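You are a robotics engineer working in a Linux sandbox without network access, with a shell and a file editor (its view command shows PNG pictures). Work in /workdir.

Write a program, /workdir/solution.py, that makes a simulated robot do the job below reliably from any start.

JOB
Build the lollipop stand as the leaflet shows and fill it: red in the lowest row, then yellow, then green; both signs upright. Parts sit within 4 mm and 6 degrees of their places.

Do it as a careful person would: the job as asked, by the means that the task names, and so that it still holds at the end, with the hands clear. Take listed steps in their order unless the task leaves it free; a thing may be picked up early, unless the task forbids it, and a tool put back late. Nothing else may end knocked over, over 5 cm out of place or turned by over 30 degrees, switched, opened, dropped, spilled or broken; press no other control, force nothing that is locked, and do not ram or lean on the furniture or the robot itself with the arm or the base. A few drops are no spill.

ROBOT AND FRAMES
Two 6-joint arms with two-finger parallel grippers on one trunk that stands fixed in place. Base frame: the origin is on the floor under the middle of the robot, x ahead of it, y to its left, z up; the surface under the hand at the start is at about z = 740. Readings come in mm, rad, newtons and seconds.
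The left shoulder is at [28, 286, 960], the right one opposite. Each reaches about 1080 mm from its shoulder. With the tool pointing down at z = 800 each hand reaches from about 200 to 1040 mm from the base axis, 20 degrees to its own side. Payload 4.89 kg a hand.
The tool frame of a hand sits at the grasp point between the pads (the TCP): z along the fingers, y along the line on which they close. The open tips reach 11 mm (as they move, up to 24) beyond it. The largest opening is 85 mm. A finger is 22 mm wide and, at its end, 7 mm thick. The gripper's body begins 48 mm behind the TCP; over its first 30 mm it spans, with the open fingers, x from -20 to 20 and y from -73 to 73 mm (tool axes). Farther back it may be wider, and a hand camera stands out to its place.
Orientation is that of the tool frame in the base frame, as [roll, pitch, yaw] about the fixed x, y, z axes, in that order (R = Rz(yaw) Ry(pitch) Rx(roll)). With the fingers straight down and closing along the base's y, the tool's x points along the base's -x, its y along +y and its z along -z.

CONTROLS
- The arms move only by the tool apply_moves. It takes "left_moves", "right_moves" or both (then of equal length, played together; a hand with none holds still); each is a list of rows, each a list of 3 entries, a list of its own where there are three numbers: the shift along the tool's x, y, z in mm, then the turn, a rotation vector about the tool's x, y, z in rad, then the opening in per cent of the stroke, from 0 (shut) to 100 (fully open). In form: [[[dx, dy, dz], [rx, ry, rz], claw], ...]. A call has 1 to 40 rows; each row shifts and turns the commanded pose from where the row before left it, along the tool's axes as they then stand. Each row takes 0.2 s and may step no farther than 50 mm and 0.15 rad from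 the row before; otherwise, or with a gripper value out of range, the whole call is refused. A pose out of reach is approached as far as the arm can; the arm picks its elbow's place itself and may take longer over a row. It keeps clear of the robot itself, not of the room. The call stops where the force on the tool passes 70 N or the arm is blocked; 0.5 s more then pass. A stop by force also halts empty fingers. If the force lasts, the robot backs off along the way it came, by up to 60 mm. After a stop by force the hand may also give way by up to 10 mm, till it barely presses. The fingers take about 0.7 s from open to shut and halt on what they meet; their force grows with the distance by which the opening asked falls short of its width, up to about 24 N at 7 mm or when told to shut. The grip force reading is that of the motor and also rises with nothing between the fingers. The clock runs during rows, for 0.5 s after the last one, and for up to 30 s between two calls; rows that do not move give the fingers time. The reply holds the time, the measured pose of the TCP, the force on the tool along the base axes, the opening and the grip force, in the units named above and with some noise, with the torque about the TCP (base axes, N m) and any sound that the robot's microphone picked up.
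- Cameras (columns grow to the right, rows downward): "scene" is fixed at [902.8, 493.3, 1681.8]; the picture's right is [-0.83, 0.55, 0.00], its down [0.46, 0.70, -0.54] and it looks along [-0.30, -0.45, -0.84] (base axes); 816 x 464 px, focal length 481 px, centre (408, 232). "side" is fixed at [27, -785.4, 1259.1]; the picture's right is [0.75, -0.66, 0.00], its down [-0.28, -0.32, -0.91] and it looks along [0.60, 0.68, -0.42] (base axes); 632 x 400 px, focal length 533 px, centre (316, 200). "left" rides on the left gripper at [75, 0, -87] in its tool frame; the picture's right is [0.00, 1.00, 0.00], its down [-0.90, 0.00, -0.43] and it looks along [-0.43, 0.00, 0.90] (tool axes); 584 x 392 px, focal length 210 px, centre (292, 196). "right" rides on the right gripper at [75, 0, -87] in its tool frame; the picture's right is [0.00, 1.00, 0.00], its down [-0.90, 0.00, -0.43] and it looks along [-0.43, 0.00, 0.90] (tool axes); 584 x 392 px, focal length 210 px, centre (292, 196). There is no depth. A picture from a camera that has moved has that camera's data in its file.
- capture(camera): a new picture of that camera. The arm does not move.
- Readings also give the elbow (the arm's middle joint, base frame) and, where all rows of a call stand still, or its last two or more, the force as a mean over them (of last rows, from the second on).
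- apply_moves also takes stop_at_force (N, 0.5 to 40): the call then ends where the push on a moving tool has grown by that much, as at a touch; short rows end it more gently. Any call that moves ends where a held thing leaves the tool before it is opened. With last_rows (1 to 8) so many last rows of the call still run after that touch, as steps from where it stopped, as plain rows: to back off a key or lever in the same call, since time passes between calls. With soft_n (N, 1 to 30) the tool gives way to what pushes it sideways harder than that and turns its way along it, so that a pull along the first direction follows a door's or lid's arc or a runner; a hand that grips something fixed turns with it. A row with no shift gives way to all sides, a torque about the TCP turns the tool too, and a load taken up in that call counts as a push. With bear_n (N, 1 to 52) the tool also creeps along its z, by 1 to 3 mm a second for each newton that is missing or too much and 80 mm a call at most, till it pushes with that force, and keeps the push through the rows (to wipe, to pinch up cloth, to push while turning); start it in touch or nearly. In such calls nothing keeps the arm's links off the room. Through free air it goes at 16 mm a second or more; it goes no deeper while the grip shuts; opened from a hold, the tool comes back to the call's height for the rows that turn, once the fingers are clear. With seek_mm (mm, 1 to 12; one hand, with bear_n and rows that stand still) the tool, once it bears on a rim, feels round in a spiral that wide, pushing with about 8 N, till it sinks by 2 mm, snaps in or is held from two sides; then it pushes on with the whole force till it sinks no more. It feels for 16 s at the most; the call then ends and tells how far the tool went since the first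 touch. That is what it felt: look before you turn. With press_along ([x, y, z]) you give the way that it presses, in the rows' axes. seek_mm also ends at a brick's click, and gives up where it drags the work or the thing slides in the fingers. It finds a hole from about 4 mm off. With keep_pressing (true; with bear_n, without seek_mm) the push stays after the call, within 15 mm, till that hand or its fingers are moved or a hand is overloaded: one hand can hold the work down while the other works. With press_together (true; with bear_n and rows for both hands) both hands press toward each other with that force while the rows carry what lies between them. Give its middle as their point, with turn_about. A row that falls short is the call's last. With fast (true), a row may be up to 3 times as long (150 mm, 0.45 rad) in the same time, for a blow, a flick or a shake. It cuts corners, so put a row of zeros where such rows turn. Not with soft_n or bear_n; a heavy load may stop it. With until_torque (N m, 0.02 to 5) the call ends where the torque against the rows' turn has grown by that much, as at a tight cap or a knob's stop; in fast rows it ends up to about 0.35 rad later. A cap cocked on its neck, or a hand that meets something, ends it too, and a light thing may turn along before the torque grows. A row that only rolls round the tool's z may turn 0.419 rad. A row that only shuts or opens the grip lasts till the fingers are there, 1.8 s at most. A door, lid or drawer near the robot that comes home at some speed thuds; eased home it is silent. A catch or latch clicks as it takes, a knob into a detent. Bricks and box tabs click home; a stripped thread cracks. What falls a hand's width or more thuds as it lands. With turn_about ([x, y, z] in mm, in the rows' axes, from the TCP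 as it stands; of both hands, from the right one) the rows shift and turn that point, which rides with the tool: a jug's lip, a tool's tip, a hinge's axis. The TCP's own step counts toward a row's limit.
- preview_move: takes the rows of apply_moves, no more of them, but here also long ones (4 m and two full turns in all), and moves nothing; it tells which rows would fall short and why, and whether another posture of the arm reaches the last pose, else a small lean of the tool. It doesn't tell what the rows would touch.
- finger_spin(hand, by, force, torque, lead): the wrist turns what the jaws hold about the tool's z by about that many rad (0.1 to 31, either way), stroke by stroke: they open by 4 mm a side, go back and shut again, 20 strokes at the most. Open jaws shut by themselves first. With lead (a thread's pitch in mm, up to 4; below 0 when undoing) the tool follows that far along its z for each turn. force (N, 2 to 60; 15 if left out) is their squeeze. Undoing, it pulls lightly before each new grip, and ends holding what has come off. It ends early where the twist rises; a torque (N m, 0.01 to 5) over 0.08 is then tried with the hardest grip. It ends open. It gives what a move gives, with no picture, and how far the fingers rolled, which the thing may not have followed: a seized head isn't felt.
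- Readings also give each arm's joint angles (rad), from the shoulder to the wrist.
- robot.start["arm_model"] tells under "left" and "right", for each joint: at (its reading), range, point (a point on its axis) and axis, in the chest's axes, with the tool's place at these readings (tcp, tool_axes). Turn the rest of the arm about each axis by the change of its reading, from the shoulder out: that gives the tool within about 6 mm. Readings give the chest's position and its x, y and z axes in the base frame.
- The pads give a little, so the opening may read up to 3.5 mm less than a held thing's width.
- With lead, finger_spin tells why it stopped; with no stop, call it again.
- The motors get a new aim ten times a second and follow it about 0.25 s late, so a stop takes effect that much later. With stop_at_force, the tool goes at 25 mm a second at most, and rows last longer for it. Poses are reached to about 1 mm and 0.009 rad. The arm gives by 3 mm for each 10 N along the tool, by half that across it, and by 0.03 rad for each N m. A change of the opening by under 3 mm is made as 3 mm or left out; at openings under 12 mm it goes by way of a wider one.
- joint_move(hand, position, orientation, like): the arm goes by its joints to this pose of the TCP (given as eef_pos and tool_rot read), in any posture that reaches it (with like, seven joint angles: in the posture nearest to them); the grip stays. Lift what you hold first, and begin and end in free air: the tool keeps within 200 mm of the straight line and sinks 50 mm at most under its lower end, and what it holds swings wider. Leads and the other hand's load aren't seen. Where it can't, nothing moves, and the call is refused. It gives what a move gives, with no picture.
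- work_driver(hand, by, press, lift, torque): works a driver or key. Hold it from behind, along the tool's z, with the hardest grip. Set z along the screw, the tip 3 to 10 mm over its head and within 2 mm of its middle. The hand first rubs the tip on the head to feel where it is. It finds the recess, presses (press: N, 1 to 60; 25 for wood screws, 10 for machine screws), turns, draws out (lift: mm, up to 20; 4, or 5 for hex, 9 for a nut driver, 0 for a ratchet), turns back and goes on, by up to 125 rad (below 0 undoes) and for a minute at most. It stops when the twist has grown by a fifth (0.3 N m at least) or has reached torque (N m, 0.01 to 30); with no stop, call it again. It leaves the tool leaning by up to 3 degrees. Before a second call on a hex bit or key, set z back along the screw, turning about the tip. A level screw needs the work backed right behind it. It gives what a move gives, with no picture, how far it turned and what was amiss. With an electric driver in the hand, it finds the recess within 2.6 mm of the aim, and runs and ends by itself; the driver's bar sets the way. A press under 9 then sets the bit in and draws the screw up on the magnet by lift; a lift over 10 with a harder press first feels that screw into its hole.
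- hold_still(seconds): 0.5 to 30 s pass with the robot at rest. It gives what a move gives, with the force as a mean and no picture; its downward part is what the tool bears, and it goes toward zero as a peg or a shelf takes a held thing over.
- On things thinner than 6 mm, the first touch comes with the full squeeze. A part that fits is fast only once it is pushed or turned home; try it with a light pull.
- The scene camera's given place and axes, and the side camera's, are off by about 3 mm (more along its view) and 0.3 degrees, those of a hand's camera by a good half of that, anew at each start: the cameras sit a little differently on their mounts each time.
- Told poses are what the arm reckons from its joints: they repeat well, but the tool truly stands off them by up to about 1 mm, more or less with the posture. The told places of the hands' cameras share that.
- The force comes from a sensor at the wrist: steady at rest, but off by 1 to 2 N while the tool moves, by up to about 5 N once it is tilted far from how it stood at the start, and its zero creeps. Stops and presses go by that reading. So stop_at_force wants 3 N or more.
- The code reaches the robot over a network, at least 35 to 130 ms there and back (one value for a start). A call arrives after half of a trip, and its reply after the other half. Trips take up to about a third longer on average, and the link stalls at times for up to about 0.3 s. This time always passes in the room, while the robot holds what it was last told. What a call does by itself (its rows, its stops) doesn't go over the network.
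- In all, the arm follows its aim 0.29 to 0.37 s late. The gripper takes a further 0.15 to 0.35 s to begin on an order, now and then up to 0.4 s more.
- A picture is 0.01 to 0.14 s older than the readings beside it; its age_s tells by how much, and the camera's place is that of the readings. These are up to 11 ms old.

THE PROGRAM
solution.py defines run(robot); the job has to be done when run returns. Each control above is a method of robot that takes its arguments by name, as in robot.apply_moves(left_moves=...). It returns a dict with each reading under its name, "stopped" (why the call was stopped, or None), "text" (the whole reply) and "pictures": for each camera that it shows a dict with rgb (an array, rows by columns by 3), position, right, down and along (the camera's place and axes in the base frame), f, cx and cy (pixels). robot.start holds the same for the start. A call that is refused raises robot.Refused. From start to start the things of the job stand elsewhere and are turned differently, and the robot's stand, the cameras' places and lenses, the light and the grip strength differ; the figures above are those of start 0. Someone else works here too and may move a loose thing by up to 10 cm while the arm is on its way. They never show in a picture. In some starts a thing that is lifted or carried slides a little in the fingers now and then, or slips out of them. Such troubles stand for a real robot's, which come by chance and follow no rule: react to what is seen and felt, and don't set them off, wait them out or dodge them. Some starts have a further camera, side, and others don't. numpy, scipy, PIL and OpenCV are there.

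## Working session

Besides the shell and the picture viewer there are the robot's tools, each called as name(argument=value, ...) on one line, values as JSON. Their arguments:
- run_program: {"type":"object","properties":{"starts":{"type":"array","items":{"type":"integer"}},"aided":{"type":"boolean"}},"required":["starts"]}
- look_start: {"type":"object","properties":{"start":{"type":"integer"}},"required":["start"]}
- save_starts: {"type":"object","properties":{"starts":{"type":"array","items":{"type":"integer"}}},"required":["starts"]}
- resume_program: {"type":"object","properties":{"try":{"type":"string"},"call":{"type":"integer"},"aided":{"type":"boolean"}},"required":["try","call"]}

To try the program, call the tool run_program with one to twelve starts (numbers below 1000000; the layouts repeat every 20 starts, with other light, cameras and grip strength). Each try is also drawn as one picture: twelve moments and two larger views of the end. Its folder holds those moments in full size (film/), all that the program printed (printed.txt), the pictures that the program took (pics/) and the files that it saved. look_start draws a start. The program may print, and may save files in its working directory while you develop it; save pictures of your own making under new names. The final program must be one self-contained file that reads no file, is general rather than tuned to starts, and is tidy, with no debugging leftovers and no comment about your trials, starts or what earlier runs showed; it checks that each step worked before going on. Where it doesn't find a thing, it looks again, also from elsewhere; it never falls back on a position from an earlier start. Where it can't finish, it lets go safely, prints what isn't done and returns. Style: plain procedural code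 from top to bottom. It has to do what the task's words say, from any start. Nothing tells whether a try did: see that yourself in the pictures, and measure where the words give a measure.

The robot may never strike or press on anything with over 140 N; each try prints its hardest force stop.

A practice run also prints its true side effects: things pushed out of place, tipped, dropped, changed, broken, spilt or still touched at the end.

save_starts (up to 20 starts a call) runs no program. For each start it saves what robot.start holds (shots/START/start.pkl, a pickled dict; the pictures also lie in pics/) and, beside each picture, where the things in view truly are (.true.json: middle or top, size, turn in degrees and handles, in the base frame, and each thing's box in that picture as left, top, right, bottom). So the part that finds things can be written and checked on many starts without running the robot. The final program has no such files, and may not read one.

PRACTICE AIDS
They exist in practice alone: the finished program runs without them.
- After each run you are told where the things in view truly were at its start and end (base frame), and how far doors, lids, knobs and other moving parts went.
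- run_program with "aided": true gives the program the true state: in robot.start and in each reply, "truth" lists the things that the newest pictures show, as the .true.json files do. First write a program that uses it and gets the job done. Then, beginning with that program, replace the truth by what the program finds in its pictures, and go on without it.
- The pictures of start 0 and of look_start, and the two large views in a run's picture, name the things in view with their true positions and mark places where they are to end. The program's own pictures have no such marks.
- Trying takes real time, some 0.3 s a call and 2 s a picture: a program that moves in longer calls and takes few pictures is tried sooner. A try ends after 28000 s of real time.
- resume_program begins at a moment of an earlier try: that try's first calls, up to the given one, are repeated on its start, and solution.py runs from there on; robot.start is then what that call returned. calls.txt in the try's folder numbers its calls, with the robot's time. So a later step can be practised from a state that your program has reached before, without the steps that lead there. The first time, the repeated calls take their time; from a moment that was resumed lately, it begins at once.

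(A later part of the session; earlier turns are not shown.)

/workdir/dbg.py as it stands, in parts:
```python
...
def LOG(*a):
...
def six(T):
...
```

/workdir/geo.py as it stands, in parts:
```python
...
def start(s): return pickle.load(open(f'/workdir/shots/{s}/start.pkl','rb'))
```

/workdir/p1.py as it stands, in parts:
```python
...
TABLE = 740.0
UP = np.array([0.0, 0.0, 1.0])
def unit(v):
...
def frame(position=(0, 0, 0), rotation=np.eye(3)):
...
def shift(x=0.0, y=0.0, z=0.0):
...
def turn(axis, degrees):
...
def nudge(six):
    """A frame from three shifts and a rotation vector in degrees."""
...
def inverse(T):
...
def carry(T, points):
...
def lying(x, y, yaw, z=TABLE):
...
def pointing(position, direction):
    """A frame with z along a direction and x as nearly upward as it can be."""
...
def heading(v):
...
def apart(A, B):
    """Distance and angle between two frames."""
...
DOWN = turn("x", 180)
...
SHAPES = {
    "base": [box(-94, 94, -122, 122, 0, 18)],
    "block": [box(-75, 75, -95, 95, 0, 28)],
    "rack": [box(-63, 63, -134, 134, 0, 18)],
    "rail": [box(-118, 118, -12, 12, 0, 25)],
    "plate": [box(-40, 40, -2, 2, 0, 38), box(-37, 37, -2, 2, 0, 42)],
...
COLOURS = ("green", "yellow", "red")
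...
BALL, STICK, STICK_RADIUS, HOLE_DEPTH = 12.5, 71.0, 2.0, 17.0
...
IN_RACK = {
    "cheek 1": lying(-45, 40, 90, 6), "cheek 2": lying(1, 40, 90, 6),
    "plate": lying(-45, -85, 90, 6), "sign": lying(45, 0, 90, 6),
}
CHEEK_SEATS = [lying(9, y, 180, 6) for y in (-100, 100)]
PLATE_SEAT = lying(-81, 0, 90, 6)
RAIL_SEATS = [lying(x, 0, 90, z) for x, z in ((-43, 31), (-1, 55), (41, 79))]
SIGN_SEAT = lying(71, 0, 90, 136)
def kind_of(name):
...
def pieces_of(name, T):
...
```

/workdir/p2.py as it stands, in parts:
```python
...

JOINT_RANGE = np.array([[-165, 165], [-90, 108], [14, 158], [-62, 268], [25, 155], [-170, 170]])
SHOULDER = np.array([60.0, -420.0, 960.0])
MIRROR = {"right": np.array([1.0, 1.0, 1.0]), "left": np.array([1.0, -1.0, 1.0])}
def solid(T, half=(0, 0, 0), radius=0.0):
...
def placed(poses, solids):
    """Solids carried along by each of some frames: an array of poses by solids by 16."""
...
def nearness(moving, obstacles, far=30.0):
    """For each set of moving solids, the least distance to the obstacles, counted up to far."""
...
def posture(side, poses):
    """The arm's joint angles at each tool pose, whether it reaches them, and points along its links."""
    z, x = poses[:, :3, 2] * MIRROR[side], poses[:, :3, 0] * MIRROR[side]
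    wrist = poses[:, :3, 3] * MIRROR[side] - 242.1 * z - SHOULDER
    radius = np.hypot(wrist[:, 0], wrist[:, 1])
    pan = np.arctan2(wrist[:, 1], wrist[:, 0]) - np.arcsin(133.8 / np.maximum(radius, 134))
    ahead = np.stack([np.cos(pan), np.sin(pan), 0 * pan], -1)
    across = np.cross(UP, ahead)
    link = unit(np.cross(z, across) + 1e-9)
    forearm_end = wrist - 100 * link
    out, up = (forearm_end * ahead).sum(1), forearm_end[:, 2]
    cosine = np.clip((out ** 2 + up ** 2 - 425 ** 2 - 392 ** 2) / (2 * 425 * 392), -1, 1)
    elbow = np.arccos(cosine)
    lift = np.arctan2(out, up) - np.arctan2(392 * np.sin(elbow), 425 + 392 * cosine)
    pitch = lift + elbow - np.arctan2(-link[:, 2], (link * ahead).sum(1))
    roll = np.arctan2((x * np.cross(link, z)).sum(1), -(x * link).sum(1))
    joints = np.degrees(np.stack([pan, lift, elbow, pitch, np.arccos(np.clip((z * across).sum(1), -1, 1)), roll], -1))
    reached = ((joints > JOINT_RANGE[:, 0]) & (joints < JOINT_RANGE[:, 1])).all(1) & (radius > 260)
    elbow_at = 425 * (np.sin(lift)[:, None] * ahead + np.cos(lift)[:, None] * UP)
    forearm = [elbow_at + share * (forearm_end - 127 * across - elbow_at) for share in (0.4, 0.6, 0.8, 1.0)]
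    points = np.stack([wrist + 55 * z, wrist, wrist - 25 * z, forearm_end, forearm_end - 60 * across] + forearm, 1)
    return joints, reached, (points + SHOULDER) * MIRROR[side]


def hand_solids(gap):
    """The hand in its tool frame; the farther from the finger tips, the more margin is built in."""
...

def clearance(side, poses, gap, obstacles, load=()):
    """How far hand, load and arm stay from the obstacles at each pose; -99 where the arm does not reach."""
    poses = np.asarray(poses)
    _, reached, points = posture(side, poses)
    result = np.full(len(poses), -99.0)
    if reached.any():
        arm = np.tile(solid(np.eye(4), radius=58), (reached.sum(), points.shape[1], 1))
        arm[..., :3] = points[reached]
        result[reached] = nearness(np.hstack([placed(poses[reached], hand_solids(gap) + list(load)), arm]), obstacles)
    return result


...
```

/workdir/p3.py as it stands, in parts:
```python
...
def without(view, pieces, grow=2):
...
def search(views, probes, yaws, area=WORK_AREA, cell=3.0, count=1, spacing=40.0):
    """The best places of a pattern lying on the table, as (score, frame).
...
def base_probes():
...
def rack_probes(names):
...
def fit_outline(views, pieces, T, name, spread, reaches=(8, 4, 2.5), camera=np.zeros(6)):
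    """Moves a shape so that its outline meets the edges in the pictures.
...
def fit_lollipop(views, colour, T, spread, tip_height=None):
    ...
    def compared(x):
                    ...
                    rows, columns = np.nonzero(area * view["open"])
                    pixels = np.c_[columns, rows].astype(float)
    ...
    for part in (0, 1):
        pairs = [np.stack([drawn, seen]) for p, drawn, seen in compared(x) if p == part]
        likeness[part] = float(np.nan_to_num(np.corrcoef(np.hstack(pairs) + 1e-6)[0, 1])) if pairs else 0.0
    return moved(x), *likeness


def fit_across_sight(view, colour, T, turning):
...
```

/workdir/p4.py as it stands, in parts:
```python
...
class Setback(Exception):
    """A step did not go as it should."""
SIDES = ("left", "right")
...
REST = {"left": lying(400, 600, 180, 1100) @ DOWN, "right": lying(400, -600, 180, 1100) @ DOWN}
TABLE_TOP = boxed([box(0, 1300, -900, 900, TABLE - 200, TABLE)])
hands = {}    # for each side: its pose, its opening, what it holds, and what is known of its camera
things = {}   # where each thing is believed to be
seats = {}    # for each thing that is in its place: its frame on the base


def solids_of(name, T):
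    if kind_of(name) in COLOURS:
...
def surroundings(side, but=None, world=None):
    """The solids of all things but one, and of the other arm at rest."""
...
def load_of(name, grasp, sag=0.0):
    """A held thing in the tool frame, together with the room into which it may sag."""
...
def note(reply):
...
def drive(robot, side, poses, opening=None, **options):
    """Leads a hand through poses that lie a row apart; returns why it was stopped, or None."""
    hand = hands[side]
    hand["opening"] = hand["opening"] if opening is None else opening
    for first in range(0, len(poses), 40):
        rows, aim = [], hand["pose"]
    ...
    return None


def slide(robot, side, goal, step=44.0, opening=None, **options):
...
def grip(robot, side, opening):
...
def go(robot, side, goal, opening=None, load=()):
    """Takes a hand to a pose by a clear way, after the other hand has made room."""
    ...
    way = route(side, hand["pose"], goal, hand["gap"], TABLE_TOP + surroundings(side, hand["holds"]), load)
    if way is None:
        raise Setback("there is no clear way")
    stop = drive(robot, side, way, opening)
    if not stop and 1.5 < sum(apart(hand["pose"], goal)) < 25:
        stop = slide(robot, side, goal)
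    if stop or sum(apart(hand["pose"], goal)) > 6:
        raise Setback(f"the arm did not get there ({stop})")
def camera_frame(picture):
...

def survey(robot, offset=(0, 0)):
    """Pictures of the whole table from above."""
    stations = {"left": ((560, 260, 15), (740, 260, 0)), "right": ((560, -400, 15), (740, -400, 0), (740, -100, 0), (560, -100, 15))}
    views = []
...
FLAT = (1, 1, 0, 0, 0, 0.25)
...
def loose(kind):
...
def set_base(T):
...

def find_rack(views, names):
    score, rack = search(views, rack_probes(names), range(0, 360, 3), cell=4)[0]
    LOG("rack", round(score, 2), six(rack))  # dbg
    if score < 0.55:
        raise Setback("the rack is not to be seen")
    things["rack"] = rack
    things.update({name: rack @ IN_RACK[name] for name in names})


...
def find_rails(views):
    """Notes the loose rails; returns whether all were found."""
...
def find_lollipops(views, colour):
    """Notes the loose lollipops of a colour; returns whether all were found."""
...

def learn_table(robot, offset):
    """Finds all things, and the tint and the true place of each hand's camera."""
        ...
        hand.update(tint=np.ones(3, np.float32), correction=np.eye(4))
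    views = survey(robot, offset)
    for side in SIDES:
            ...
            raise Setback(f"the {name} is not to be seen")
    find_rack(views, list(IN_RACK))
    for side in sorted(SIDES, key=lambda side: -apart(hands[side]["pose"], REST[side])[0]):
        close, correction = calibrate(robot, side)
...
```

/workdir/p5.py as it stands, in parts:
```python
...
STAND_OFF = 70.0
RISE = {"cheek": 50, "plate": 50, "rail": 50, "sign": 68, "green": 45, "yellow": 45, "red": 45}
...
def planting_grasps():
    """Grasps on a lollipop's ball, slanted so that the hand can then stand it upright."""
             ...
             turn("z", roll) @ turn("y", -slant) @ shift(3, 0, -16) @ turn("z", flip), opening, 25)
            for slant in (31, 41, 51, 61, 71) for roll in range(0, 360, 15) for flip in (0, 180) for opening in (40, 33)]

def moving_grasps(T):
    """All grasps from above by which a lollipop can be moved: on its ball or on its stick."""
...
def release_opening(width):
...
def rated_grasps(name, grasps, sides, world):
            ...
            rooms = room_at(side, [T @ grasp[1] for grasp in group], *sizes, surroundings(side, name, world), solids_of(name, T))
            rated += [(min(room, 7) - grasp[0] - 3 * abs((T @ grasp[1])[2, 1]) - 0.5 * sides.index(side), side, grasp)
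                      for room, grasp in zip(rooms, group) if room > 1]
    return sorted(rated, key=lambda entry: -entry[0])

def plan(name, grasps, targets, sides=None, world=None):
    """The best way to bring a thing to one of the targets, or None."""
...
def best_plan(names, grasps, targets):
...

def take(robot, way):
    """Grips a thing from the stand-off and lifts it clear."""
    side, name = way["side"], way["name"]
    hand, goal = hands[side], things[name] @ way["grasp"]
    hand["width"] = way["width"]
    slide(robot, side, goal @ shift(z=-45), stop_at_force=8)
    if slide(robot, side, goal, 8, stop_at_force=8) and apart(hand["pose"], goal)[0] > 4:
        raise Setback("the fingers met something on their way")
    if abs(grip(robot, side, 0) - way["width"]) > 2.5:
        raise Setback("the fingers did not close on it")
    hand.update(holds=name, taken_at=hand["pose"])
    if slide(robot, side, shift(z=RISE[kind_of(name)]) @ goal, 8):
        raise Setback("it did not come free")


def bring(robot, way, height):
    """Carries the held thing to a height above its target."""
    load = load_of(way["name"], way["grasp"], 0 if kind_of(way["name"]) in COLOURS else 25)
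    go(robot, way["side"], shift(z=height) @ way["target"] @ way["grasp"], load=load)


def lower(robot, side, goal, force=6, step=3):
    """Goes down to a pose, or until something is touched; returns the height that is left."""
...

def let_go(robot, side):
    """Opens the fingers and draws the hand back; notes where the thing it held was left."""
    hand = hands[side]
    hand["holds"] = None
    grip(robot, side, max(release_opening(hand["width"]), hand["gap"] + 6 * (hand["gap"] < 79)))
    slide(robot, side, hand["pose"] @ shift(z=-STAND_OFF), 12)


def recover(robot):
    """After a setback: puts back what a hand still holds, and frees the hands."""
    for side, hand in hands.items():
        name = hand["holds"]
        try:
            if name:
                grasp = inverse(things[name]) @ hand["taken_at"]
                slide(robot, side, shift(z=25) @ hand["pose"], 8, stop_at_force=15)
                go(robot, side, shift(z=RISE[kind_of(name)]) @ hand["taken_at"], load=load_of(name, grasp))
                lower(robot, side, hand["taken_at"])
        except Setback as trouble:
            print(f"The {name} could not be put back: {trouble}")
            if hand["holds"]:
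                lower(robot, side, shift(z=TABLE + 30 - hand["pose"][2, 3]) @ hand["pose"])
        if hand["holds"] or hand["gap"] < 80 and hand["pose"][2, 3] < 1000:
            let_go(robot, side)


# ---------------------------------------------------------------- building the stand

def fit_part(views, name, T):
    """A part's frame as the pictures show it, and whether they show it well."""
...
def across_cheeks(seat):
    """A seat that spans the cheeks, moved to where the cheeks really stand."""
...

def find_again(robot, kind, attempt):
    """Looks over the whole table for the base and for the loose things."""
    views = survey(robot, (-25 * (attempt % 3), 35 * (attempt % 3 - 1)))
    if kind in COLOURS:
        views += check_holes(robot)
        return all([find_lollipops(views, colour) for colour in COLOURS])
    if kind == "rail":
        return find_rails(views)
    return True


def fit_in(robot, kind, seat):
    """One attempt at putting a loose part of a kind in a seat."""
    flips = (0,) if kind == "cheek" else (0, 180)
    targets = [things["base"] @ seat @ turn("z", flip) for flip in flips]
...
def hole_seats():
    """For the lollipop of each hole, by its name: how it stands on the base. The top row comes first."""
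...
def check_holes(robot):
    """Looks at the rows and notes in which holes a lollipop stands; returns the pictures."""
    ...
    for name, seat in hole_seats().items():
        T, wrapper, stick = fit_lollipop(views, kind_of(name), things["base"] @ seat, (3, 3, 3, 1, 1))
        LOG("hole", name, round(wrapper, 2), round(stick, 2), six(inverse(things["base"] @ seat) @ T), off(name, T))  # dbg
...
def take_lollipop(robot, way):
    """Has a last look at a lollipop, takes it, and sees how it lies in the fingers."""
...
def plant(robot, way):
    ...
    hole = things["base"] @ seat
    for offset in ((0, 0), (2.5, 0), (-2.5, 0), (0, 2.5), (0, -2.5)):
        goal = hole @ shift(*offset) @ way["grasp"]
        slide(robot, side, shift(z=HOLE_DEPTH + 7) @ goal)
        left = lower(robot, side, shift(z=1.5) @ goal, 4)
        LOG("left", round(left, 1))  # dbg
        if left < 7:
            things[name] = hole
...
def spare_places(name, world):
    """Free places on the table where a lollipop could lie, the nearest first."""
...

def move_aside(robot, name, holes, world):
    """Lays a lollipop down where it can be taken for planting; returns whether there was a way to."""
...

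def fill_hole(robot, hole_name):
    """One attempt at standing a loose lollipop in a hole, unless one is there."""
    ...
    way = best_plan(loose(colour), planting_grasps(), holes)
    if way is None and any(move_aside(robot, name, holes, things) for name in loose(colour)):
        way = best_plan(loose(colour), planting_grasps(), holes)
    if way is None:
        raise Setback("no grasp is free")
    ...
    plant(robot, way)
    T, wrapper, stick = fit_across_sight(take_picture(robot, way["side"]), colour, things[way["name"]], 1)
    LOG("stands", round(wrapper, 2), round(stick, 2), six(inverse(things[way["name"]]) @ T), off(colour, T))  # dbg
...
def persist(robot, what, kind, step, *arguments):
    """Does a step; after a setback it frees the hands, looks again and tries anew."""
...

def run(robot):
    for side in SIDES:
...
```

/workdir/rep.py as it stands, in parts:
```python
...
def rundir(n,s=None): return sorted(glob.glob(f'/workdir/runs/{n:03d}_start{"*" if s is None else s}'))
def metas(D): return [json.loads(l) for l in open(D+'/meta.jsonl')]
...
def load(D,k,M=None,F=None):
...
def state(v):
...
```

```bash
cd /workdir && python - <<'EOF'
import re
s=open('p2.py').read()
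s=s.replace('''JOINT_RANGE = np.array([[-165, 165], [-90, 108], [14, 158], [-62, 268], [25, 155], [-170, 170]])''',
'''JOINT_RANGE = np.array([[-170, 170], [-95, 112], [7, 164], [-66, 271], [18, 162], [-175, 175]])''')
s=s.replace('''"""The arm's joint angles at each tool pose, whether it reaches them, and points along its links."""''',
'''"""The arm's joint angles at each tool pose, the degrees it has to spare there, and points along its links."""''')
s=s.replace('''    reached = ((joints > JOINT_RANGE[:, 0]) & (joints < JOINT_RANGE[:, 1])).all(1) & (radius > 260)
''','''    spare = np.column_stack([joints - JOINT_RANGE[:, 0], JOINT_RANGE[:, 1] - joints, (radius - 210) / 8]).min(1)
''')
s=s.replace('''    return joints, reached, (points + SHOULDER) * MIRROR[side]
''','''    return joints, spare, (points + SHOULDER) * MIRROR[side]


def tool_pose(side, joints):
    pan, lift, elbow, pitch, tilt, roll = np.radians(joints)
    ahead = np.array([np.cos(pan), np.sin(pan), 0.0])
    across = np.cross(UP, ahead)
    upper, fore, link = (np.sin(a) * ahead + np.cos(a) * UP for a in (lift, lift + elbow, lift + elbow - pitch + np.pi / 2))
    z = np.cos(tilt) * across + np.sin(tilt) * np.cross(across, link)
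    x = np.sin(roll) * np.cross(link, z) - np.cos(roll) * link
    position = SHOULDER + 425 * upper + 392 * fore + 133.8 * across + 100 * link + 242.1 * z
    position, x, z = np.array([position, x, z]) * MIRROR[side]
    return frame(position, np.array([x, np.cross(z, x), z]).T)
''')
i=s.index('def clearance(')
s=s[:i]+'''def clearance(side, poses, gap, obstacles, load=(), margin=7):
    """How far hand, load and arm stay from the obstacles at each pose; -99 where the joints lack their margin."""
    poses = np.asarray(poses)
    _, spare, points = posture(side, poses)
    reached, result = spare > margin, np.full(len(poses), -99.0)
    if reached.any():
        arm = np.tile(solid(np.eye(4), radius=58), (reached.sum(), points.shape[1], 1))
        arm[..., :3] = points[reached]
        result[reached] = nearness(np.hstack([placed(poses[reached], hand_solids(gap) + list(load)), arm]), obstacles)
    return result


def line(A, B, step=44.0, step_angle=7.5):
    """Poses from A (left out) straight to B."""
    swing = Rotation.from_matrix(B[:3, :3] @ A[:3, :3].T).as_rotvec(degrees=True)
    n = int(max(apart(A, B)[0] / step, np.linalg.norm(swing) / step_angle)) + 1
    return [frame(A[:3, 3] + share * (B[:3, 3] - A[:3, 3]), (nudge([0, 0, 0, *(share * swing)]) @ A)[:3, :3])
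            for share in np.arange(1, n + 1) / n]


def sweep(side, A, B, step=44.0, step_angle=7.5):
    """Poses from A (left out) to B, with the joints turning evenly."""
    first, last = posture(side, np.array([A, B]))[0]
    coarse = [tool_pose(side, joints) for joints in np.linspace(first, last, 7)]
    longest = np.max([np.divide(apart(S, T), (step, step_angle)) for S, T in zip(coarse, coarse[1:])])
    return [tool_pose(side, joints) for joints in np.linspace(first, last, int(6 * longest) + 2)[1:]]


def raised(side, T, height):
    """A pose lifted to a height, and drawn toward the shoulder or away from it as far as the arm needs."""
    inward = unit((SHOULDER * MIRROR[side] - T[:3, 3]) * [1, 1, 0])
    poses = np.array([shift(*(inward * d + UP * (height - T[2, 3]))) @ T for d in sorted(range(-160, 300, 20), key=abs)])
    joints, spare, _ = posture(side, poses)
    good = (spare > 3) & (joints[:, 2] > 24)
    return poses[np.argmax(good)] if height > T[2, 3] and good.any() else T


def route(side, start, goal, gap, obstacles, load=()):
    """The lowest way from pose to pose that stays clear, or None."""
    ends = clearance(side, [start, goal], gap, obstacles, load, -99)
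    margin = min(posture(side, start[None])[1][0], 3) - 2
    for height, move in itertools.product((0, 860, 920, 980, 1040, 1100, 1160), (line, lambda *poses: sweep(side, *poses))):
        A, B = raised(side, start, height), raised(side, goal, height)
        poses = np.array([start] + line(start, A, 15) + move(A, B, 15, 4) + line(B, goal, 15))
        if np.abs(np.diff(posture(side, poses)[0], axis=0)).max() < 20:
            far = [np.array([sum(apart(T, end)) for T in poses]) for end in (start, goal)]
            needed = np.minimum(15, np.minimum(ends[0] - 2 + 0.04 * far[0], ends[1] - 2 + 0.04 * far[1]))
            if (clearance(side, poses, gap, obstacles, load, margin) > needed).all():
                way = line(start, A) + move(A, B) + line(B, goal)
                return [T for T, before in zip(way, [start] + way) if sum(apart(T, before)) > 0.01] or [goal]
    return None
'''
open('p2.py','w').write(s)
EOF
cat > t8.py <<'EOF'
exec(open('rep.py').read())
D=rundir(19)[0]; M=metas(D); v=load(D,128); state(v)
for side in SIDES:
    for T in (v['tool'],REST[side],lying(600,0,40,800)@turn('y',30)@DOWN):
        j,sp,_=posture(side,T[None]); print(side,j[0],sp,apart(tool_pose(side,j[0]),T))
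t=time.time()
w=route('left',v['tool'],REST['left'],33,TABLE_TOP+surroundings('left')); print(w and len(w),time.time()-t)
rng=np.random.default_rng(0); ok=0;n=0;t=time.time()
for side in SIDES:
  ob=TABLE_TOP+surroundings(side)
  P=np.array([lying(rng.uniform(380,850),rng.uniform(-450,450),rng.uniform(0,360),rng.uniform(800,950))@turn('y',rng.uniform(0,60))@turn('z',rng.choice([0,180]))@DOWN for _ in range(300)])
  P=P[clearance(side,P,40,ob)>5][:60]
  for A,B in zip(P,P[1:]):
    w=route(side,A,B,40,ob); n+=1; ok+=w is not None
    if w:
        m=np.max([apart(a,b) for a,b in zip([A]+w,w)],0)
        if m[0]>49 or m[1]>8.4: print('step',m)
print(ok,n,(time.time()-t)/n)
EOF
python t8.py
```

```text
left [ 16.6  48.6 150.5 272.1  75.6  -4.4] [-1.1] (np.float64(2.1694631072612485e-07), np.float64(1.2074182697257333e-06))
left [-48.2 -17.9 111.2  93.3  90.  -48.2] [21.8] (np.float64(2.421000240988552e-07), np.float64(1.7075472925031877e-06))
left [  17.7   43.6   82.1  108.6   65.  -126.1] [47.] (np.float64(3.21045201685822e-07), np.float64(0.0))
right [ 63.6  42.3  92.8 117.7 162.7 108.2] [-0.7] (np.float64(3.282466741328349e-07), np.float64(1.2074182697257333e-06))
right [-48.2 -17.9 111.2  93.3  90.  -48.2] [21.8] (np.float64(2.420999771333103e-07), np.float64(1.2074182697257333e-06))
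right [ 28.6  54.2  58.3  83.   95.7 170.1] [4.9] (np.float64(3.7250397997947795e-07), np.float64(1.2074182697257333e-06))
13 0.014503717422485352
117 118 0.043885994765718105
```

```bash
cd /workdir && python - <<'EOF'
s=open('p3.py').read()
s=s.replace('''        pairs = [np.stack([drawn, seen]) for p, drawn, seen in compared(x) if p == part]
        likeness[part] = float(np.nan_to_num(np.corrcoef(np.hstack(pairs) + 1e-6)[0, 1])) if pairs else 0.0
''','''        pairs = [np.stack([drawn, seen]) for p, drawn, seen in compared(x) if p == part]
        if pairs:
            spreads = np.cov(np.hstack(pairs))
            likeness[part] = float(spreads[0, 1] / np.sqrt(spreads[0, 0] * spreads[1, 1] + 1e-12))
''')
open('p3.py','w').write(s)

s=open('p4.py').read()
s=s.replace('''    """Leads a hand through poses that lie a row apart; returns why it was stopped, or None."""
    hand = hands[side]
    hand["opening"] = hand["opening"] if opening is None else opening
''','''    """Leads a hand through poses; returns why it was stopped, or None."""
    hand = hands[side]
    hand["opening"] = hand["opening"] if opening is None else opening
    poses = [T for before, after in zip([hand["pose"]] + poses, poses) for T in line(before, after, 49, 8.4)]
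''')
s=s.replace('''seats = {}    # for each thing that is in its place: its frame on the base
''','''seats = {}    # for each thing that is in its place: its frame on the base
racked = []   # the parts that have not yet been taken from the rack
snags = []    # tool poses at which a grasp failed
''')
s=s.replace('''def find_rack(views, names):
    score, rack = search(views, rack_probes(names), range(0, 360, 3), cell=4)[0]
    LOG("rack", round(score, 2), six(rack))  # dbg
    if score < 0.55:
        raise Setback("the rack is not to be seen")
    things["rack"] = rack
    things.update({name: rack @ IN_RACK[name] for name in names})
''','''def find_rack(views):
    score, rack = search(views, rack_probes(racked), range(0, 360, 3), cell=4)[0]
    LOG("rack", round(score, 2), six(rack))  # dbg
    if score < 0.45:
        raise Setback("the rack is not to be seen")
    things["rack"] = rack
    things.update({name: rack @ IN_RACK[name] for name in racked})


def find_base(views):
    """Finds the base again: where it was, or else anywhere on the table."""
    clear = [without(view, [piece for name in seats for piece in pieces_of(name, things[name])]) for view in views]
    base, share, _ = fit_outline(clear, SHAPES["base"], things["base"], "dark", 4 * np.array(FLAT))
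    LOG("base again", round(share, 2), six(base))  # dbg
    if share < 0.5:
        base = search(views, base_probes(), heading(things["base"][:3, 0]) + np.arange(-60, 61, 3))[0][1]
        clear = [without(view, [piece for name, seat in seats.items() for piece in pieces_of(name, base @ seat)], 4) for view in views]
        base, share, _ = fit_outline(clear, SHAPES["base"], base, "dark", 10 * np.array(FLAT), (12, 6, 3, 2.5))
    if share < 0.5:
        raise Setback("the base is not to be seen")
    set_base(base)
''')
s=s.replace('''    find_rack(views, list(IN_RACK))
''','''    racked[:] = IN_RACK
    find_rack(views)
''')
s=s.replace('''def survey(robot, offset=(0, 0)):
    """Pictures of the whole table from above."""
''','''def survey(robot, attempt):
    """Pictures of the whole table from above, from other places at each attempt."""
    offset = ((0, 0), (-30, 45), (10, -45), (-60, 0))[attempt % 4]
''')
s=s.replace('def learn_table(robot, offset):','def learn_table(robot, attempt):').replace('views = survey(robot, offset)','views = survey(robot, attempt)')
open('p4.py','w').write(s)

s=open('p5.py').read()
s=s.replace('for slant in (31, 41, 51, 61, 71) for','for slant in (31, 41, 51, 61) for')
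s=s.replace('''            rated += [(min(room, 7) - grasp[0] - 3 * abs((T @ grasp[1])[2, 1]) - 0.5 * sides.index(side), side, grasp)
                      for room, grasp in zip(rooms, group) if room > 1]
''','''            for room, grasp in zip(rooms, group):
                if room > 1:
                    tool = T @ grasp[1]
                    failures = sum(sum(apart(tool, snag)) < 25 for snag in snags)
                    rated.append((min(room, 7) - grasp[0] - 3 * abs(tool[2, 1]) - 0.5 * sides.index(side) - 3 * failures, side, grasp))
''')
i=s.index('def take(robot, way):'); j=s.index('def bring(')
s=s[:i]+'''def take(robot, way):
    """Grips a thing from the stand-off and lifts it clear."""
    side, name = way["side"], way["name"]
    hand, goal = hands[side], things[name] @ way["grasp"]
    hand.update(width=way["width"], engaged=True)
    snags.append(goal)
    stop = slide(robot, side, goal @ shift(z=-45), stop_at_force=8) or slide(robot, side, goal, 8, stop_at_force=8)
    if stop and apart(hand["pose"], goal)[0] > 4:
        raise Setback("the fingers met something on their way")
    if abs(grip(robot, side, 0) - way["width"]) > 2.5:
        raise Setback("the fingers did not close on it")
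    snags.pop()
    way["grasp"] = way["grasp"] @ shift(*(carry(inverse(goal), hand["pose"][:3, 3]) * [1, 0, 1]))
    hand.update(holds=name, taken_at=hand["pose"])
    if name in racked:
        racked.remove(name)
    if slide(robot, side, shift(z=RISE[kind_of(name)]) @ hand["pose"], 8):
        raise Setback("it did not come free")


'''+s[j:]
i=s.index('def let_go('); j=s.index('# ---------------------------------------------------------------- building the stand')
s=s[:i]+'''def let_go(robot, side):
    """Opens the fingers and draws the hand back."""
    hand = hands[side]
    hand.update(holds=None, engaged=False)
    grip(robot, side, min(max(release_opening(hand["width"]), hand["gap"] + 6), 85))
    slide(robot, side, hand["pose"] @ shift(z=-STAND_OFF), 12)


def recover(robot):
    """After a setback: puts back what a hand still holds, and frees the hands."""
    for side, hand in hands.items():
        name = hand["holds"]
        try:
            if name:
                grasp = inverse(things[name]) @ hand["taken_at"]
                slide(robot, side, shift(z=25) @ hand["pose"], 8, stop_at_force=15)
                go(robot, side, shift(z=RISE[kind_of(name)]) @ hand["taken_at"], load=load_of(name, grasp))
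                lower(robot, side, hand["taken_at"])
        except Setback as trouble:
            print(f"The {name} could not be put back: {trouble}")
            if hand["holds"]:
                lower(robot, side, shift(z=TABLE + 30 - hand["pose"][2, 3]) @ hand["pose"])
        if hand["engaged"]:
            let_go(robot, side)
        if not route(side, hand["pose"], REST[side], hand["gap"], TABLE_TOP + surroundings(side)):
            slide(robot, side, shift(z=50) @ hand["pose"], 12, stop_at_force=8)


'''+s[j:]
i=s.index('def find_again('); j=s.index('def fit_in(')
s=s[:i]+'''def find_again(robot, kind, attempt):
    """Looks over the whole table for the base and for the loose things."""
    views = survey(robot, attempt)
    find_base(views)
    if racked:
        find_rack(views)
    if kind in COLOURS:
        views += check_holes(robot)
    find_rails(views)
    for colour in COLOURS:
        find_lollipops(views, colour)


'''+s[j:]
s=s.replace('things["base"] @ seat, (3, 3, 3, 1, 1))','things["base"] @ seat, (3, 3, 3, 0, 0))')
s=s.replace('''    for offset in ((0, 0), (2.5, 0), (-2.5, 0), (0, 2.5), (0, -2.5)):
        goal = hole @ shift(*offset) @ way["grasp"]
        slide(robot, side, shift(z=HOLE_DEPTH + 7) @ goal)
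        left = lower(robot, side, shift(z=1.5) @ goal, 4)
        LOG("left", round(left, 1))  # dbg
''','''    for radius, angle in [(0, 0)] + [(2.2, a) for a in (0, 180, 90, 270)] + [(4.2, a) for a in range(0, 360, 60)]:
        goal = hole @ turn("z", angle) @ shift(radius) @ turn("z", -angle) @ way["grasp"]
        slide(robot, side, shift(z=HOLE_DEPTH + 7) @ goal)
        left = lower(robot, side, shift(z=1.5) @ goal, 7)
        LOG("left", radius, angle, round(left, 1))  # dbg
''')
s=s.replace('''colour, things[way["name"]], 1)''','''colour, things[way["name"]], 0)''')
i=s.index('def move_aside('); j=s.index('def fill_hole(')
s=s[:i]+'''def aside_plan(name, holes, world):
    """A way to lay a lollipop down where, in a world, it can be taken for planting; or None."""
    places = spare_places(name, {**world, **things})[::3][:30]
    merits = []
    for place in places:
        later = plan(name, planting_grasps(), holes, world={**world, name: place})
        merits.append(later["merit"] if later else -99)
        if sum(merit > 6 for merit in merits) >= 3:
            break
    for k in np.argsort(-np.minimum(merits, 6), kind="stable")[:3]:
        targets = [shift(z=1) @ places[k] @ turn("z", roll) for roll in range(0, 360, 10)]
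        way = merits[k] > 0 and plan(name, moving_grasps(things[name]), targets)
        if way:
            return way
    return None


def move_aside(robot, way):
    take_lollipop(robot, way)
    bring(robot, way, RISE[kind_of(way["name"])])
    lower(robot, way["side"], way["target"] @ way["grasp"], 4)
    things[way["name"]] = pointing(way["target"][:3, 3] - UP, way["target"][:3, 2])
    let_go(robot, way["side"])


'''+s[j:]
s=s.replace('''    if way is None and any(move_aside(robot, name, holes, things) for name in loose(colour)):
        way = best_plan(loose(colour), planting_grasps(), holes)
''','''    if way is None:
        aside = next(filter(None, (aside_plan(name, holes, things) for name in loose(colour))), None)
        if aside:
            move_aside(robot, aside)
            way = best_plan(loose(colour), planting_grasps(), holes)
''')
i=s.index('def run(robot):')
s=s[:i]+'''def fill_rows(robot):
    """Fills the empty holes until a look at the rows shows a lollipop in each."""
    for _ in range(3):
        for name in hole_seats():
            persist(robot, name, kind_of(name), fill_hole, name)
        persist(robot, "the check of the rows", None, check_holes)
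        if all(name in seats for name in hole_seats()):
            return
    raise Setback("filling the rows")


def run(robot):
    for side in SIDES:
        hands[side] = {"opening": 85.0, "holds": None, "engaged": False, "width": 0.0}
    note(robot.start)
    for side, hand in hands.items():
        hand["mount"] = inverse(hand["pose"]) @ camera_frame(robot.start["pictures"][side])
    try:
        for attempt in range(4):
            try:
                learn_table(robot, attempt)
                break
            except Setback as trouble:
                print(f"looking over the table: {trouble}")
                recover(robot)
        else:
            raise Setback("finding the parts")
        for seat in CHEEK_SEATS:
            persist(robot, "a cheek", "cheek", fit_in, "cheek", seat)
        persist(robot, "the price plate", "plate", fit_in, "plate", PLATE_SEAT)
        for seat in RAIL_SEATS:
            persist(robot, "a rail", "rail", fit_in, "rail", across_cheeks(seat))
        fill_rows(robot)
        persist(robot, "the sign", "sign", fit_in, "sign", across_cheeks(SIGN_SEAT))
        fill_rows(robot)
        print("The stand is built and filled.")
    except Setback as trouble:
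        print(f"Not done: {trouble}, and the steps after it.")
    for side in SIDES:
        try:
            go(robot, side, REST[side], 85)
        except Setback as trouble:
            print(f"The {side} arm is not at rest: {trouble}")
'''
open('p5.py','w').write(s)
EOF
./build.sh p1.py p2.py p3.py dbg.py p4.py p5.py
```

```text
(no output)
```

run_program(starts=[0,1,2,3], aided=true)

```text
start 0: the program ran to its end; ended at 1155 s after 540 calls; force stops 0; side effects: none; picture: runs/020_start0/film.png
truly, at the start (base frame, mm): stand base middle [503.0, -7.0, 749.0], turned -92.0 degrees; stepped cheek middle [766.0, 316.0, 826.0], turned -107.0 degrees; stepped cheek middle [722.0, 329.0, 826.0], turned -107.0 degrees; price plate middle [686.0, 209.0, 767.0], turned -107.0 degrees; pink sign middle [797.0, 265.0, 793.0], turned -107.0 degrees; white rail middle [546.0, 263.0, 752.0], turned -92.0 degrees; strawberry lollipop middle [819.0, -335.0, 748.0], turned -89.0 degrees; strawberry lollipop middle [664.0, 8.0, 748.0], turned 20.0 degrees; strawberry lollipop middle [753.0, -193.0, 748.0], turned 80.0 degrees; strawberry lollipop middle [659.0, -101.0, 748.0], turned 90.0 degrees; white rail middle [618.0, 306.0, 752.0], turned -90.0 degrees; lemon lollipop middle [781.0, -445.0, 748.0], turned 177.0 degrees; lemon lollipop middle [736.0, 56.0, 748.0], turned 77.0 degrees; lemon lollipop middle [805.0, -265.0, 748.0], turned 162.0 degrees; lemon lollipop middle [636.0, -449.0, 748.0], turned -30.0 degrees; white rail middle [421.0, 286.0, 752.0], turned 125.0 degrees
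truly, at the end (base frame, mm): stand base middle [503.0, -7.0, 749.0], turned -92.0 degrees; stepped cheek middle [515.0, 93.0, 826.0], turned -2.0 degrees; stepped cheek middle [508.0, -107.0, 826.0], turned -2.0 degrees; price plate middle [421.0, -5.0, 767.0], turned -92.0 degrees; pink sign middle [574.0, -9.0, 923.0], turned -92.0 degrees; white rail middle [501.0, -7.0, 807.0], turned -92.0 degrees; strawberry lollipop middle [460.0, 65.0, 821.0], turned 73.0 degrees; strawberry lollipop middle [460.0, -76.0, 821.0], turned 103.0 degrees; strawberry lollipop middle [458.0, 16.0, 821.0], turned 72.0 degrees; strawberry lollipop middle [461.0, -27.0, 821.0], turned 103.0 degrees; white rail middle [460.0, -6.0, 783.0], turned -92.0 degrees; lemon lollipop middle [504.0, 16.0, 845.0], turned 73.0 degrees; lemon lollipop middle [501.0, 60.0, 845.0], turned 73.0 degrees; lemon lollipop middle [502.0, -32.0, 845.0], turned 103.0 degrees; lemon lollipop middle [501.0, -75.0, 845.0], turned 73.0 degrees; white rail middle [544.0, -8.0, 831.0], turned 88.0 degrees
The stand is built and filled.

start 1: the program ran to its end; ended at 1038 s after 496 calls; force stops 0; side effects: none; picture: runs/020_start1/film.png
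truly, at the start (base frame, mm): stand base middle [600.0, 35.0, 749.0], turned -90.0 degrees; stepped cheek middle [820.0, 385.0, 826.0], turned -89.0 degrees; stepped cheek middle [774.0, 385.0, 826.0], turned -89.0 degrees; price plate middle [776.0, 260.0, 767.0], turned -89.0 degrees; pink sign middle [865.0, 346.0, 793.0], turned -89.0 degrees; white rail middle [448.0, 305.0, 752.0], turned -78.0 degrees; strawberry lollipop middle [608.0, -450.0, 748.0], turned 117.0 degrees; strawberry lollipop middle [441.0, 80.0, 748.0], turned 144.0 degrees; strawberry lollipop middle [359.0, -102.0, 748.0], turned 80.0 degrees; strawberry lollipop middle [744.0, -307.0, 748.0], turned 120.0 degrees; white rail middle [558.0, 311.0, 752.0], turned -81.0 degrees; lemon lollipop middle [465.0, -165.0, 748.0], turned -176.0 degrees; lemon lollipop middle [372.0, -238.0, 748.0], turned 106.0 degrees; lemon lollipop middle [720.0, -188.0, 748.0], turned 175.0 degrees; lemon lollipop middle [645.0, -129.0, 748.0], turned 89.0 degrees; white rail middle [663.0, 310.0, 752.0], turned -67.0 degrees
truly, at the end (base frame, mm): stand base middle [600.0, 35.0, 749.0], turned -90.0 degrees; stepped cheek middle [610.0, 135.0, 826.0], turned 0.0 degrees; stepped cheek middle [610.0, -65.0, 826.0], turned 0.0 degrees; price plate middle [519.0, 35.0, 767.0], turned -90.0 degrees; pink sign middle [865.0, 346.0, 793.0], turned -89.0 degrees; white rail middle [641.0, 35.0, 831.0], turned -90.0 degrees; strawberry lollipop middle [608.0, -450.0, 748.0], turned 117.0 degrees; strawberry lollipop middle [441.0, 80.0, 748.0], turned 144.0 degrees; strawberry lollipop middle [359.0, -102.0, 748.0], turned 80.0 degrees; strawberry lollipop middle [744.0, -307.0, 748.0], turned 120.0 degrees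; white rail middle [558.0, 35.0, 783.0], turned -90.0 degrees; lemon lollipop middle [465.0, -165.0, 748.0], turned -176.0 degrees; lemon lollipop middle [372.0, -238.0, 748.0], turned 106.0 degrees; lemon lollipop middle [720.0, -188.0, 748.0], turned 175.0 degrees; lemon lollipop middle [645.0, -129.0, 748.0], turned 89.0 degrees; white rail middle [600.0, 35.0, 807.0], turned -90.0 degrees
the price plate: it does not sit right
the price plate: it does not sit right
a rail: it does not sit right
a rail: no grasp is free
a rail: no grasp is free
a rail: no grasp is free
a rail: no grasp is free
a rail: no grasp is free
Not done: a rail, and the steps after it.

start 2: the program crashed; ended at 561 s after 253 calls; force stops 0; side effects: none; picture: runs/020_start2/film.png
truly, at the start (base frame, mm): stand base middle [707.0, 101.0, 749.0], turned -87.0 degrees; stepped cheek middle [871.0, 426.0, 826.0], turned -91.0 degrees; stepped cheek middle [825.0, 427.0, 826.0], turned -91.0 degrees; price plate middle [824.0, 302.0, 767.0], turned -91.0 degrees; pink sign middle [915.0, 385.0, 793.0], turned -91.0 degrees; white rail middle [639.0, 395.0, 752.0], turned 86.0 degrees; strawberry lollipop middle [869.0, -273.0, 748.0], turned -37.0 degrees; strawberry lollipop middle [755.0, -69.0, 748.0], turned -74.0 degrees; strawberry lollipop middle [603.0, -378.0, 748.0], turned -144.0 degrees; strawberry lollipop middle [869.0, -198.0, 748.0], turned 128.0 degrees; white rail middle [753.0, 367.0, 752.0], turned 97.0 degrees; lemon lollipop middle [484.0, 52.0, 748.0], turned -15.0 degrees; lemon lollipop middle [862.0, 47.0, 748.0], turned 72.0 degrees; lemon lollipop middle [715.0, -404.0, 748.0], turned 112.0 degrees; lemon lollipop middle [730.0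, -298.0, 764.0], turned -75.0 degrees; white rail middle [459.0, 419.0, 752.0], turned 59.0 degrees
truly, at the end (base frame, mm): stand base middle [707.0, 101.0, 749.0], turned -87.0 degrees; stepped cheek middle [711.0, 201.0, 826.0], turned 3.0 degrees; stepped cheek middle [720.0, 1.0, 826.0], turned 3.0 degrees; price plate middle [626.0, 97.0, 767.0], turned -87.0 degrees; pink sign middle [912.0, 385.0, 794.0], turned -91.0 degrees; white rail middle [747.0, 102.0, 831.0], turned 93.0 degrees; strawberry lollipop middle [869.0, -273.0, 748.0], turned -37.0 degrees; strawberry lollipop middle [755.0, -69.0, 748.0], turned -74.0 degrees; strawberry lollipop middle [603.0, -378.0, 748.0], turned -144.0 degrees; strawberry lollipop middle [869.0, -198.0, 748.0], turned 128.0 degrees; white rail middle [705.0, 101.0, 807.0], turned 93.0 degrees; lemon lollipop middle [484.0, 52.0, 748.0], turned -15.0 degrees; lemon lollipop middle [862.0, 47.0, 748.0], turned 72.0 degrees; lemon lollipop middle [715.0, -404.0, 748.0], turned 112.0 degrees; lemon lollipop middle [730.0, -298.0, 764.0], turned -75.0 degrees; white rail middle [663.0, 98.0, 783.0], turned 93.0 degrees
a rail: it does not sit right
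Traceback (most recent call last):
  File "solution.py", line 1492, in run
    persist(robot, "a rail", "rail", fit_in, "rail", across_cheeks(seat))
    ~~~~~~~^^^^^^^^^^^^^^^^^^^^^^^^^^^^^^^^^^^^^^^^^^^^^^^^^^^^^^^^^^^^^^
  File "solution.py", line 1452, in persist
    find_again(robot, kind, attempt)
    ~~~~~~~~~~^^^^^^^^^^^^^^^^^^^^^^
  File "solution.py", line 1278, in find_again
    find_lollipops(views, colour)
    ~~~~~~~~~~~~~~^^^^^^^^^^^^^^^
  File "solution.py", line 985, in find_lollipops
    T, wrapper, stick = spot_lollipop(views, colour, centre)
                        ~~~~~~~~~~~~~^^^^^^^^^^^^^^^^^^^^^^^
  File "solution.py", line 701, in spot_lollipop
    T, *likeness = fit_lollipop(views, colour, pointing(T[:3, 3], directions[np.argmax(scores)]), spread)
                                                                             ~~~~~~~~~^^^^^^^^
ValueError: attempt to get argmax of an empty sequence

start 3: the program ran to its end; ended at 1048 s after 456 calls; force stops 0; side effects: none; picture: runs/020_start3/film.png
truly, at the start (base frame, mm): stand base middle [474.0, 105.0, 749.0], turned -167.0 degrees; stepped cheek middle [782.0, 434.0, 826.0], turned -110.0 degrees; stepped cheek middle [739.0, 450.0, 826.0], turned -110.0 degrees; price plate middle [696.0, 332.0, 767.0], turned -110.0 degrees; pink sign middle [810.0, 382.0, 793.0], turned -110.0 degrees; white rail middle [450.0, 415.0, 752.0], turned -75.0 degrees; strawberry lollipop middle [581.0, -373.0, 748.0], turned 105.0 degrees; strawberry lollipop middle [712.0, 66.0, 748.0], turned -150.0 degrees; strawberry lollipop middle [482.0, -161.0, 748.0], turned -126.0 degrees; strawberry lollipop middle [762.0, -215.0, 748.0], turned -129.0 degrees; white rail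 middle [539.0, 395.0, 752.0], turned -85.0 degrees; lemon lollipop middle [490.0, -342.0, 748.0], turned -87.0 degrees; lemon lollipop middle [768.0, 189.0, 748.0], turned -64.0 degrees; lemon lollipop middle [541.0, -63.0, 748.0], turned -98.0 degrees; lemon lollipop middle [727.0, -41.0, 748.0], turned 101.0 degrees; white rail middle [602.0, 425.0, 752.0], turned -95.0 degrees
truly, at the end (base frame, mm): stand base middle [474.0, 105.0, 749.0], turned -167.0 degrees; stepped cheek middle [574.0, 118.0, 826.0], turned -77.0 degrees; stepped cheek middle [379.0, 74.0, 826.0], turned -77.0 degrees; price plate middle [457.0, 184.0, 767.0], turned -167.0 degrees; pink sign middle [810.0, 382.0, 793.0], turned -110.0 degrees; white rail middle [484.0, 65.0, 831.0], turned -167.0 degrees; strawberry lollipop middle [581.0, -373.0, 748.0], turned 105.0 degrees; strawberry lollipop middle [712.0, 66.0, 748.0], turned -150.0 degrees; strawberry lollipop middle [482.0, -161.0, 748.0], turned -126.0 degrees; strawberry lollipop middle [762.0, -215.0, 748.0], turned -129.0 degrees; white rail middle [465.0, 146.0, 783.0], turned -167.0 degrees; lemon lollipop middle [490.0, -342.0, 748.0], turned -87.0 degrees; lemon lollipop middle [768.0, 189.0, 748.0], turned -64.0 degrees; lemon lollipop middle [541.0, -63.0, 748.0], turned -98.0 degrees; lemon lollipop middle [727.0, -41.0, 748.0], turned 101.0 degrees; white rail middle [474.0, 106.0, 807.0], turned -167.0 degrees
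yellow lollipop 1: the arm did not get there (None)
yellow lollipop 1: the arm did not get there (None)
yellow lollipop 1: the arm did not get there (None)
yellow lollipop 1: the arm did not get there (None)
yellow lollipop 1: the arm did not get there (None)
yellow lollipop 1: the arm did not get there (None)
Not done: yellow lollipop 1, and the steps after it.
```

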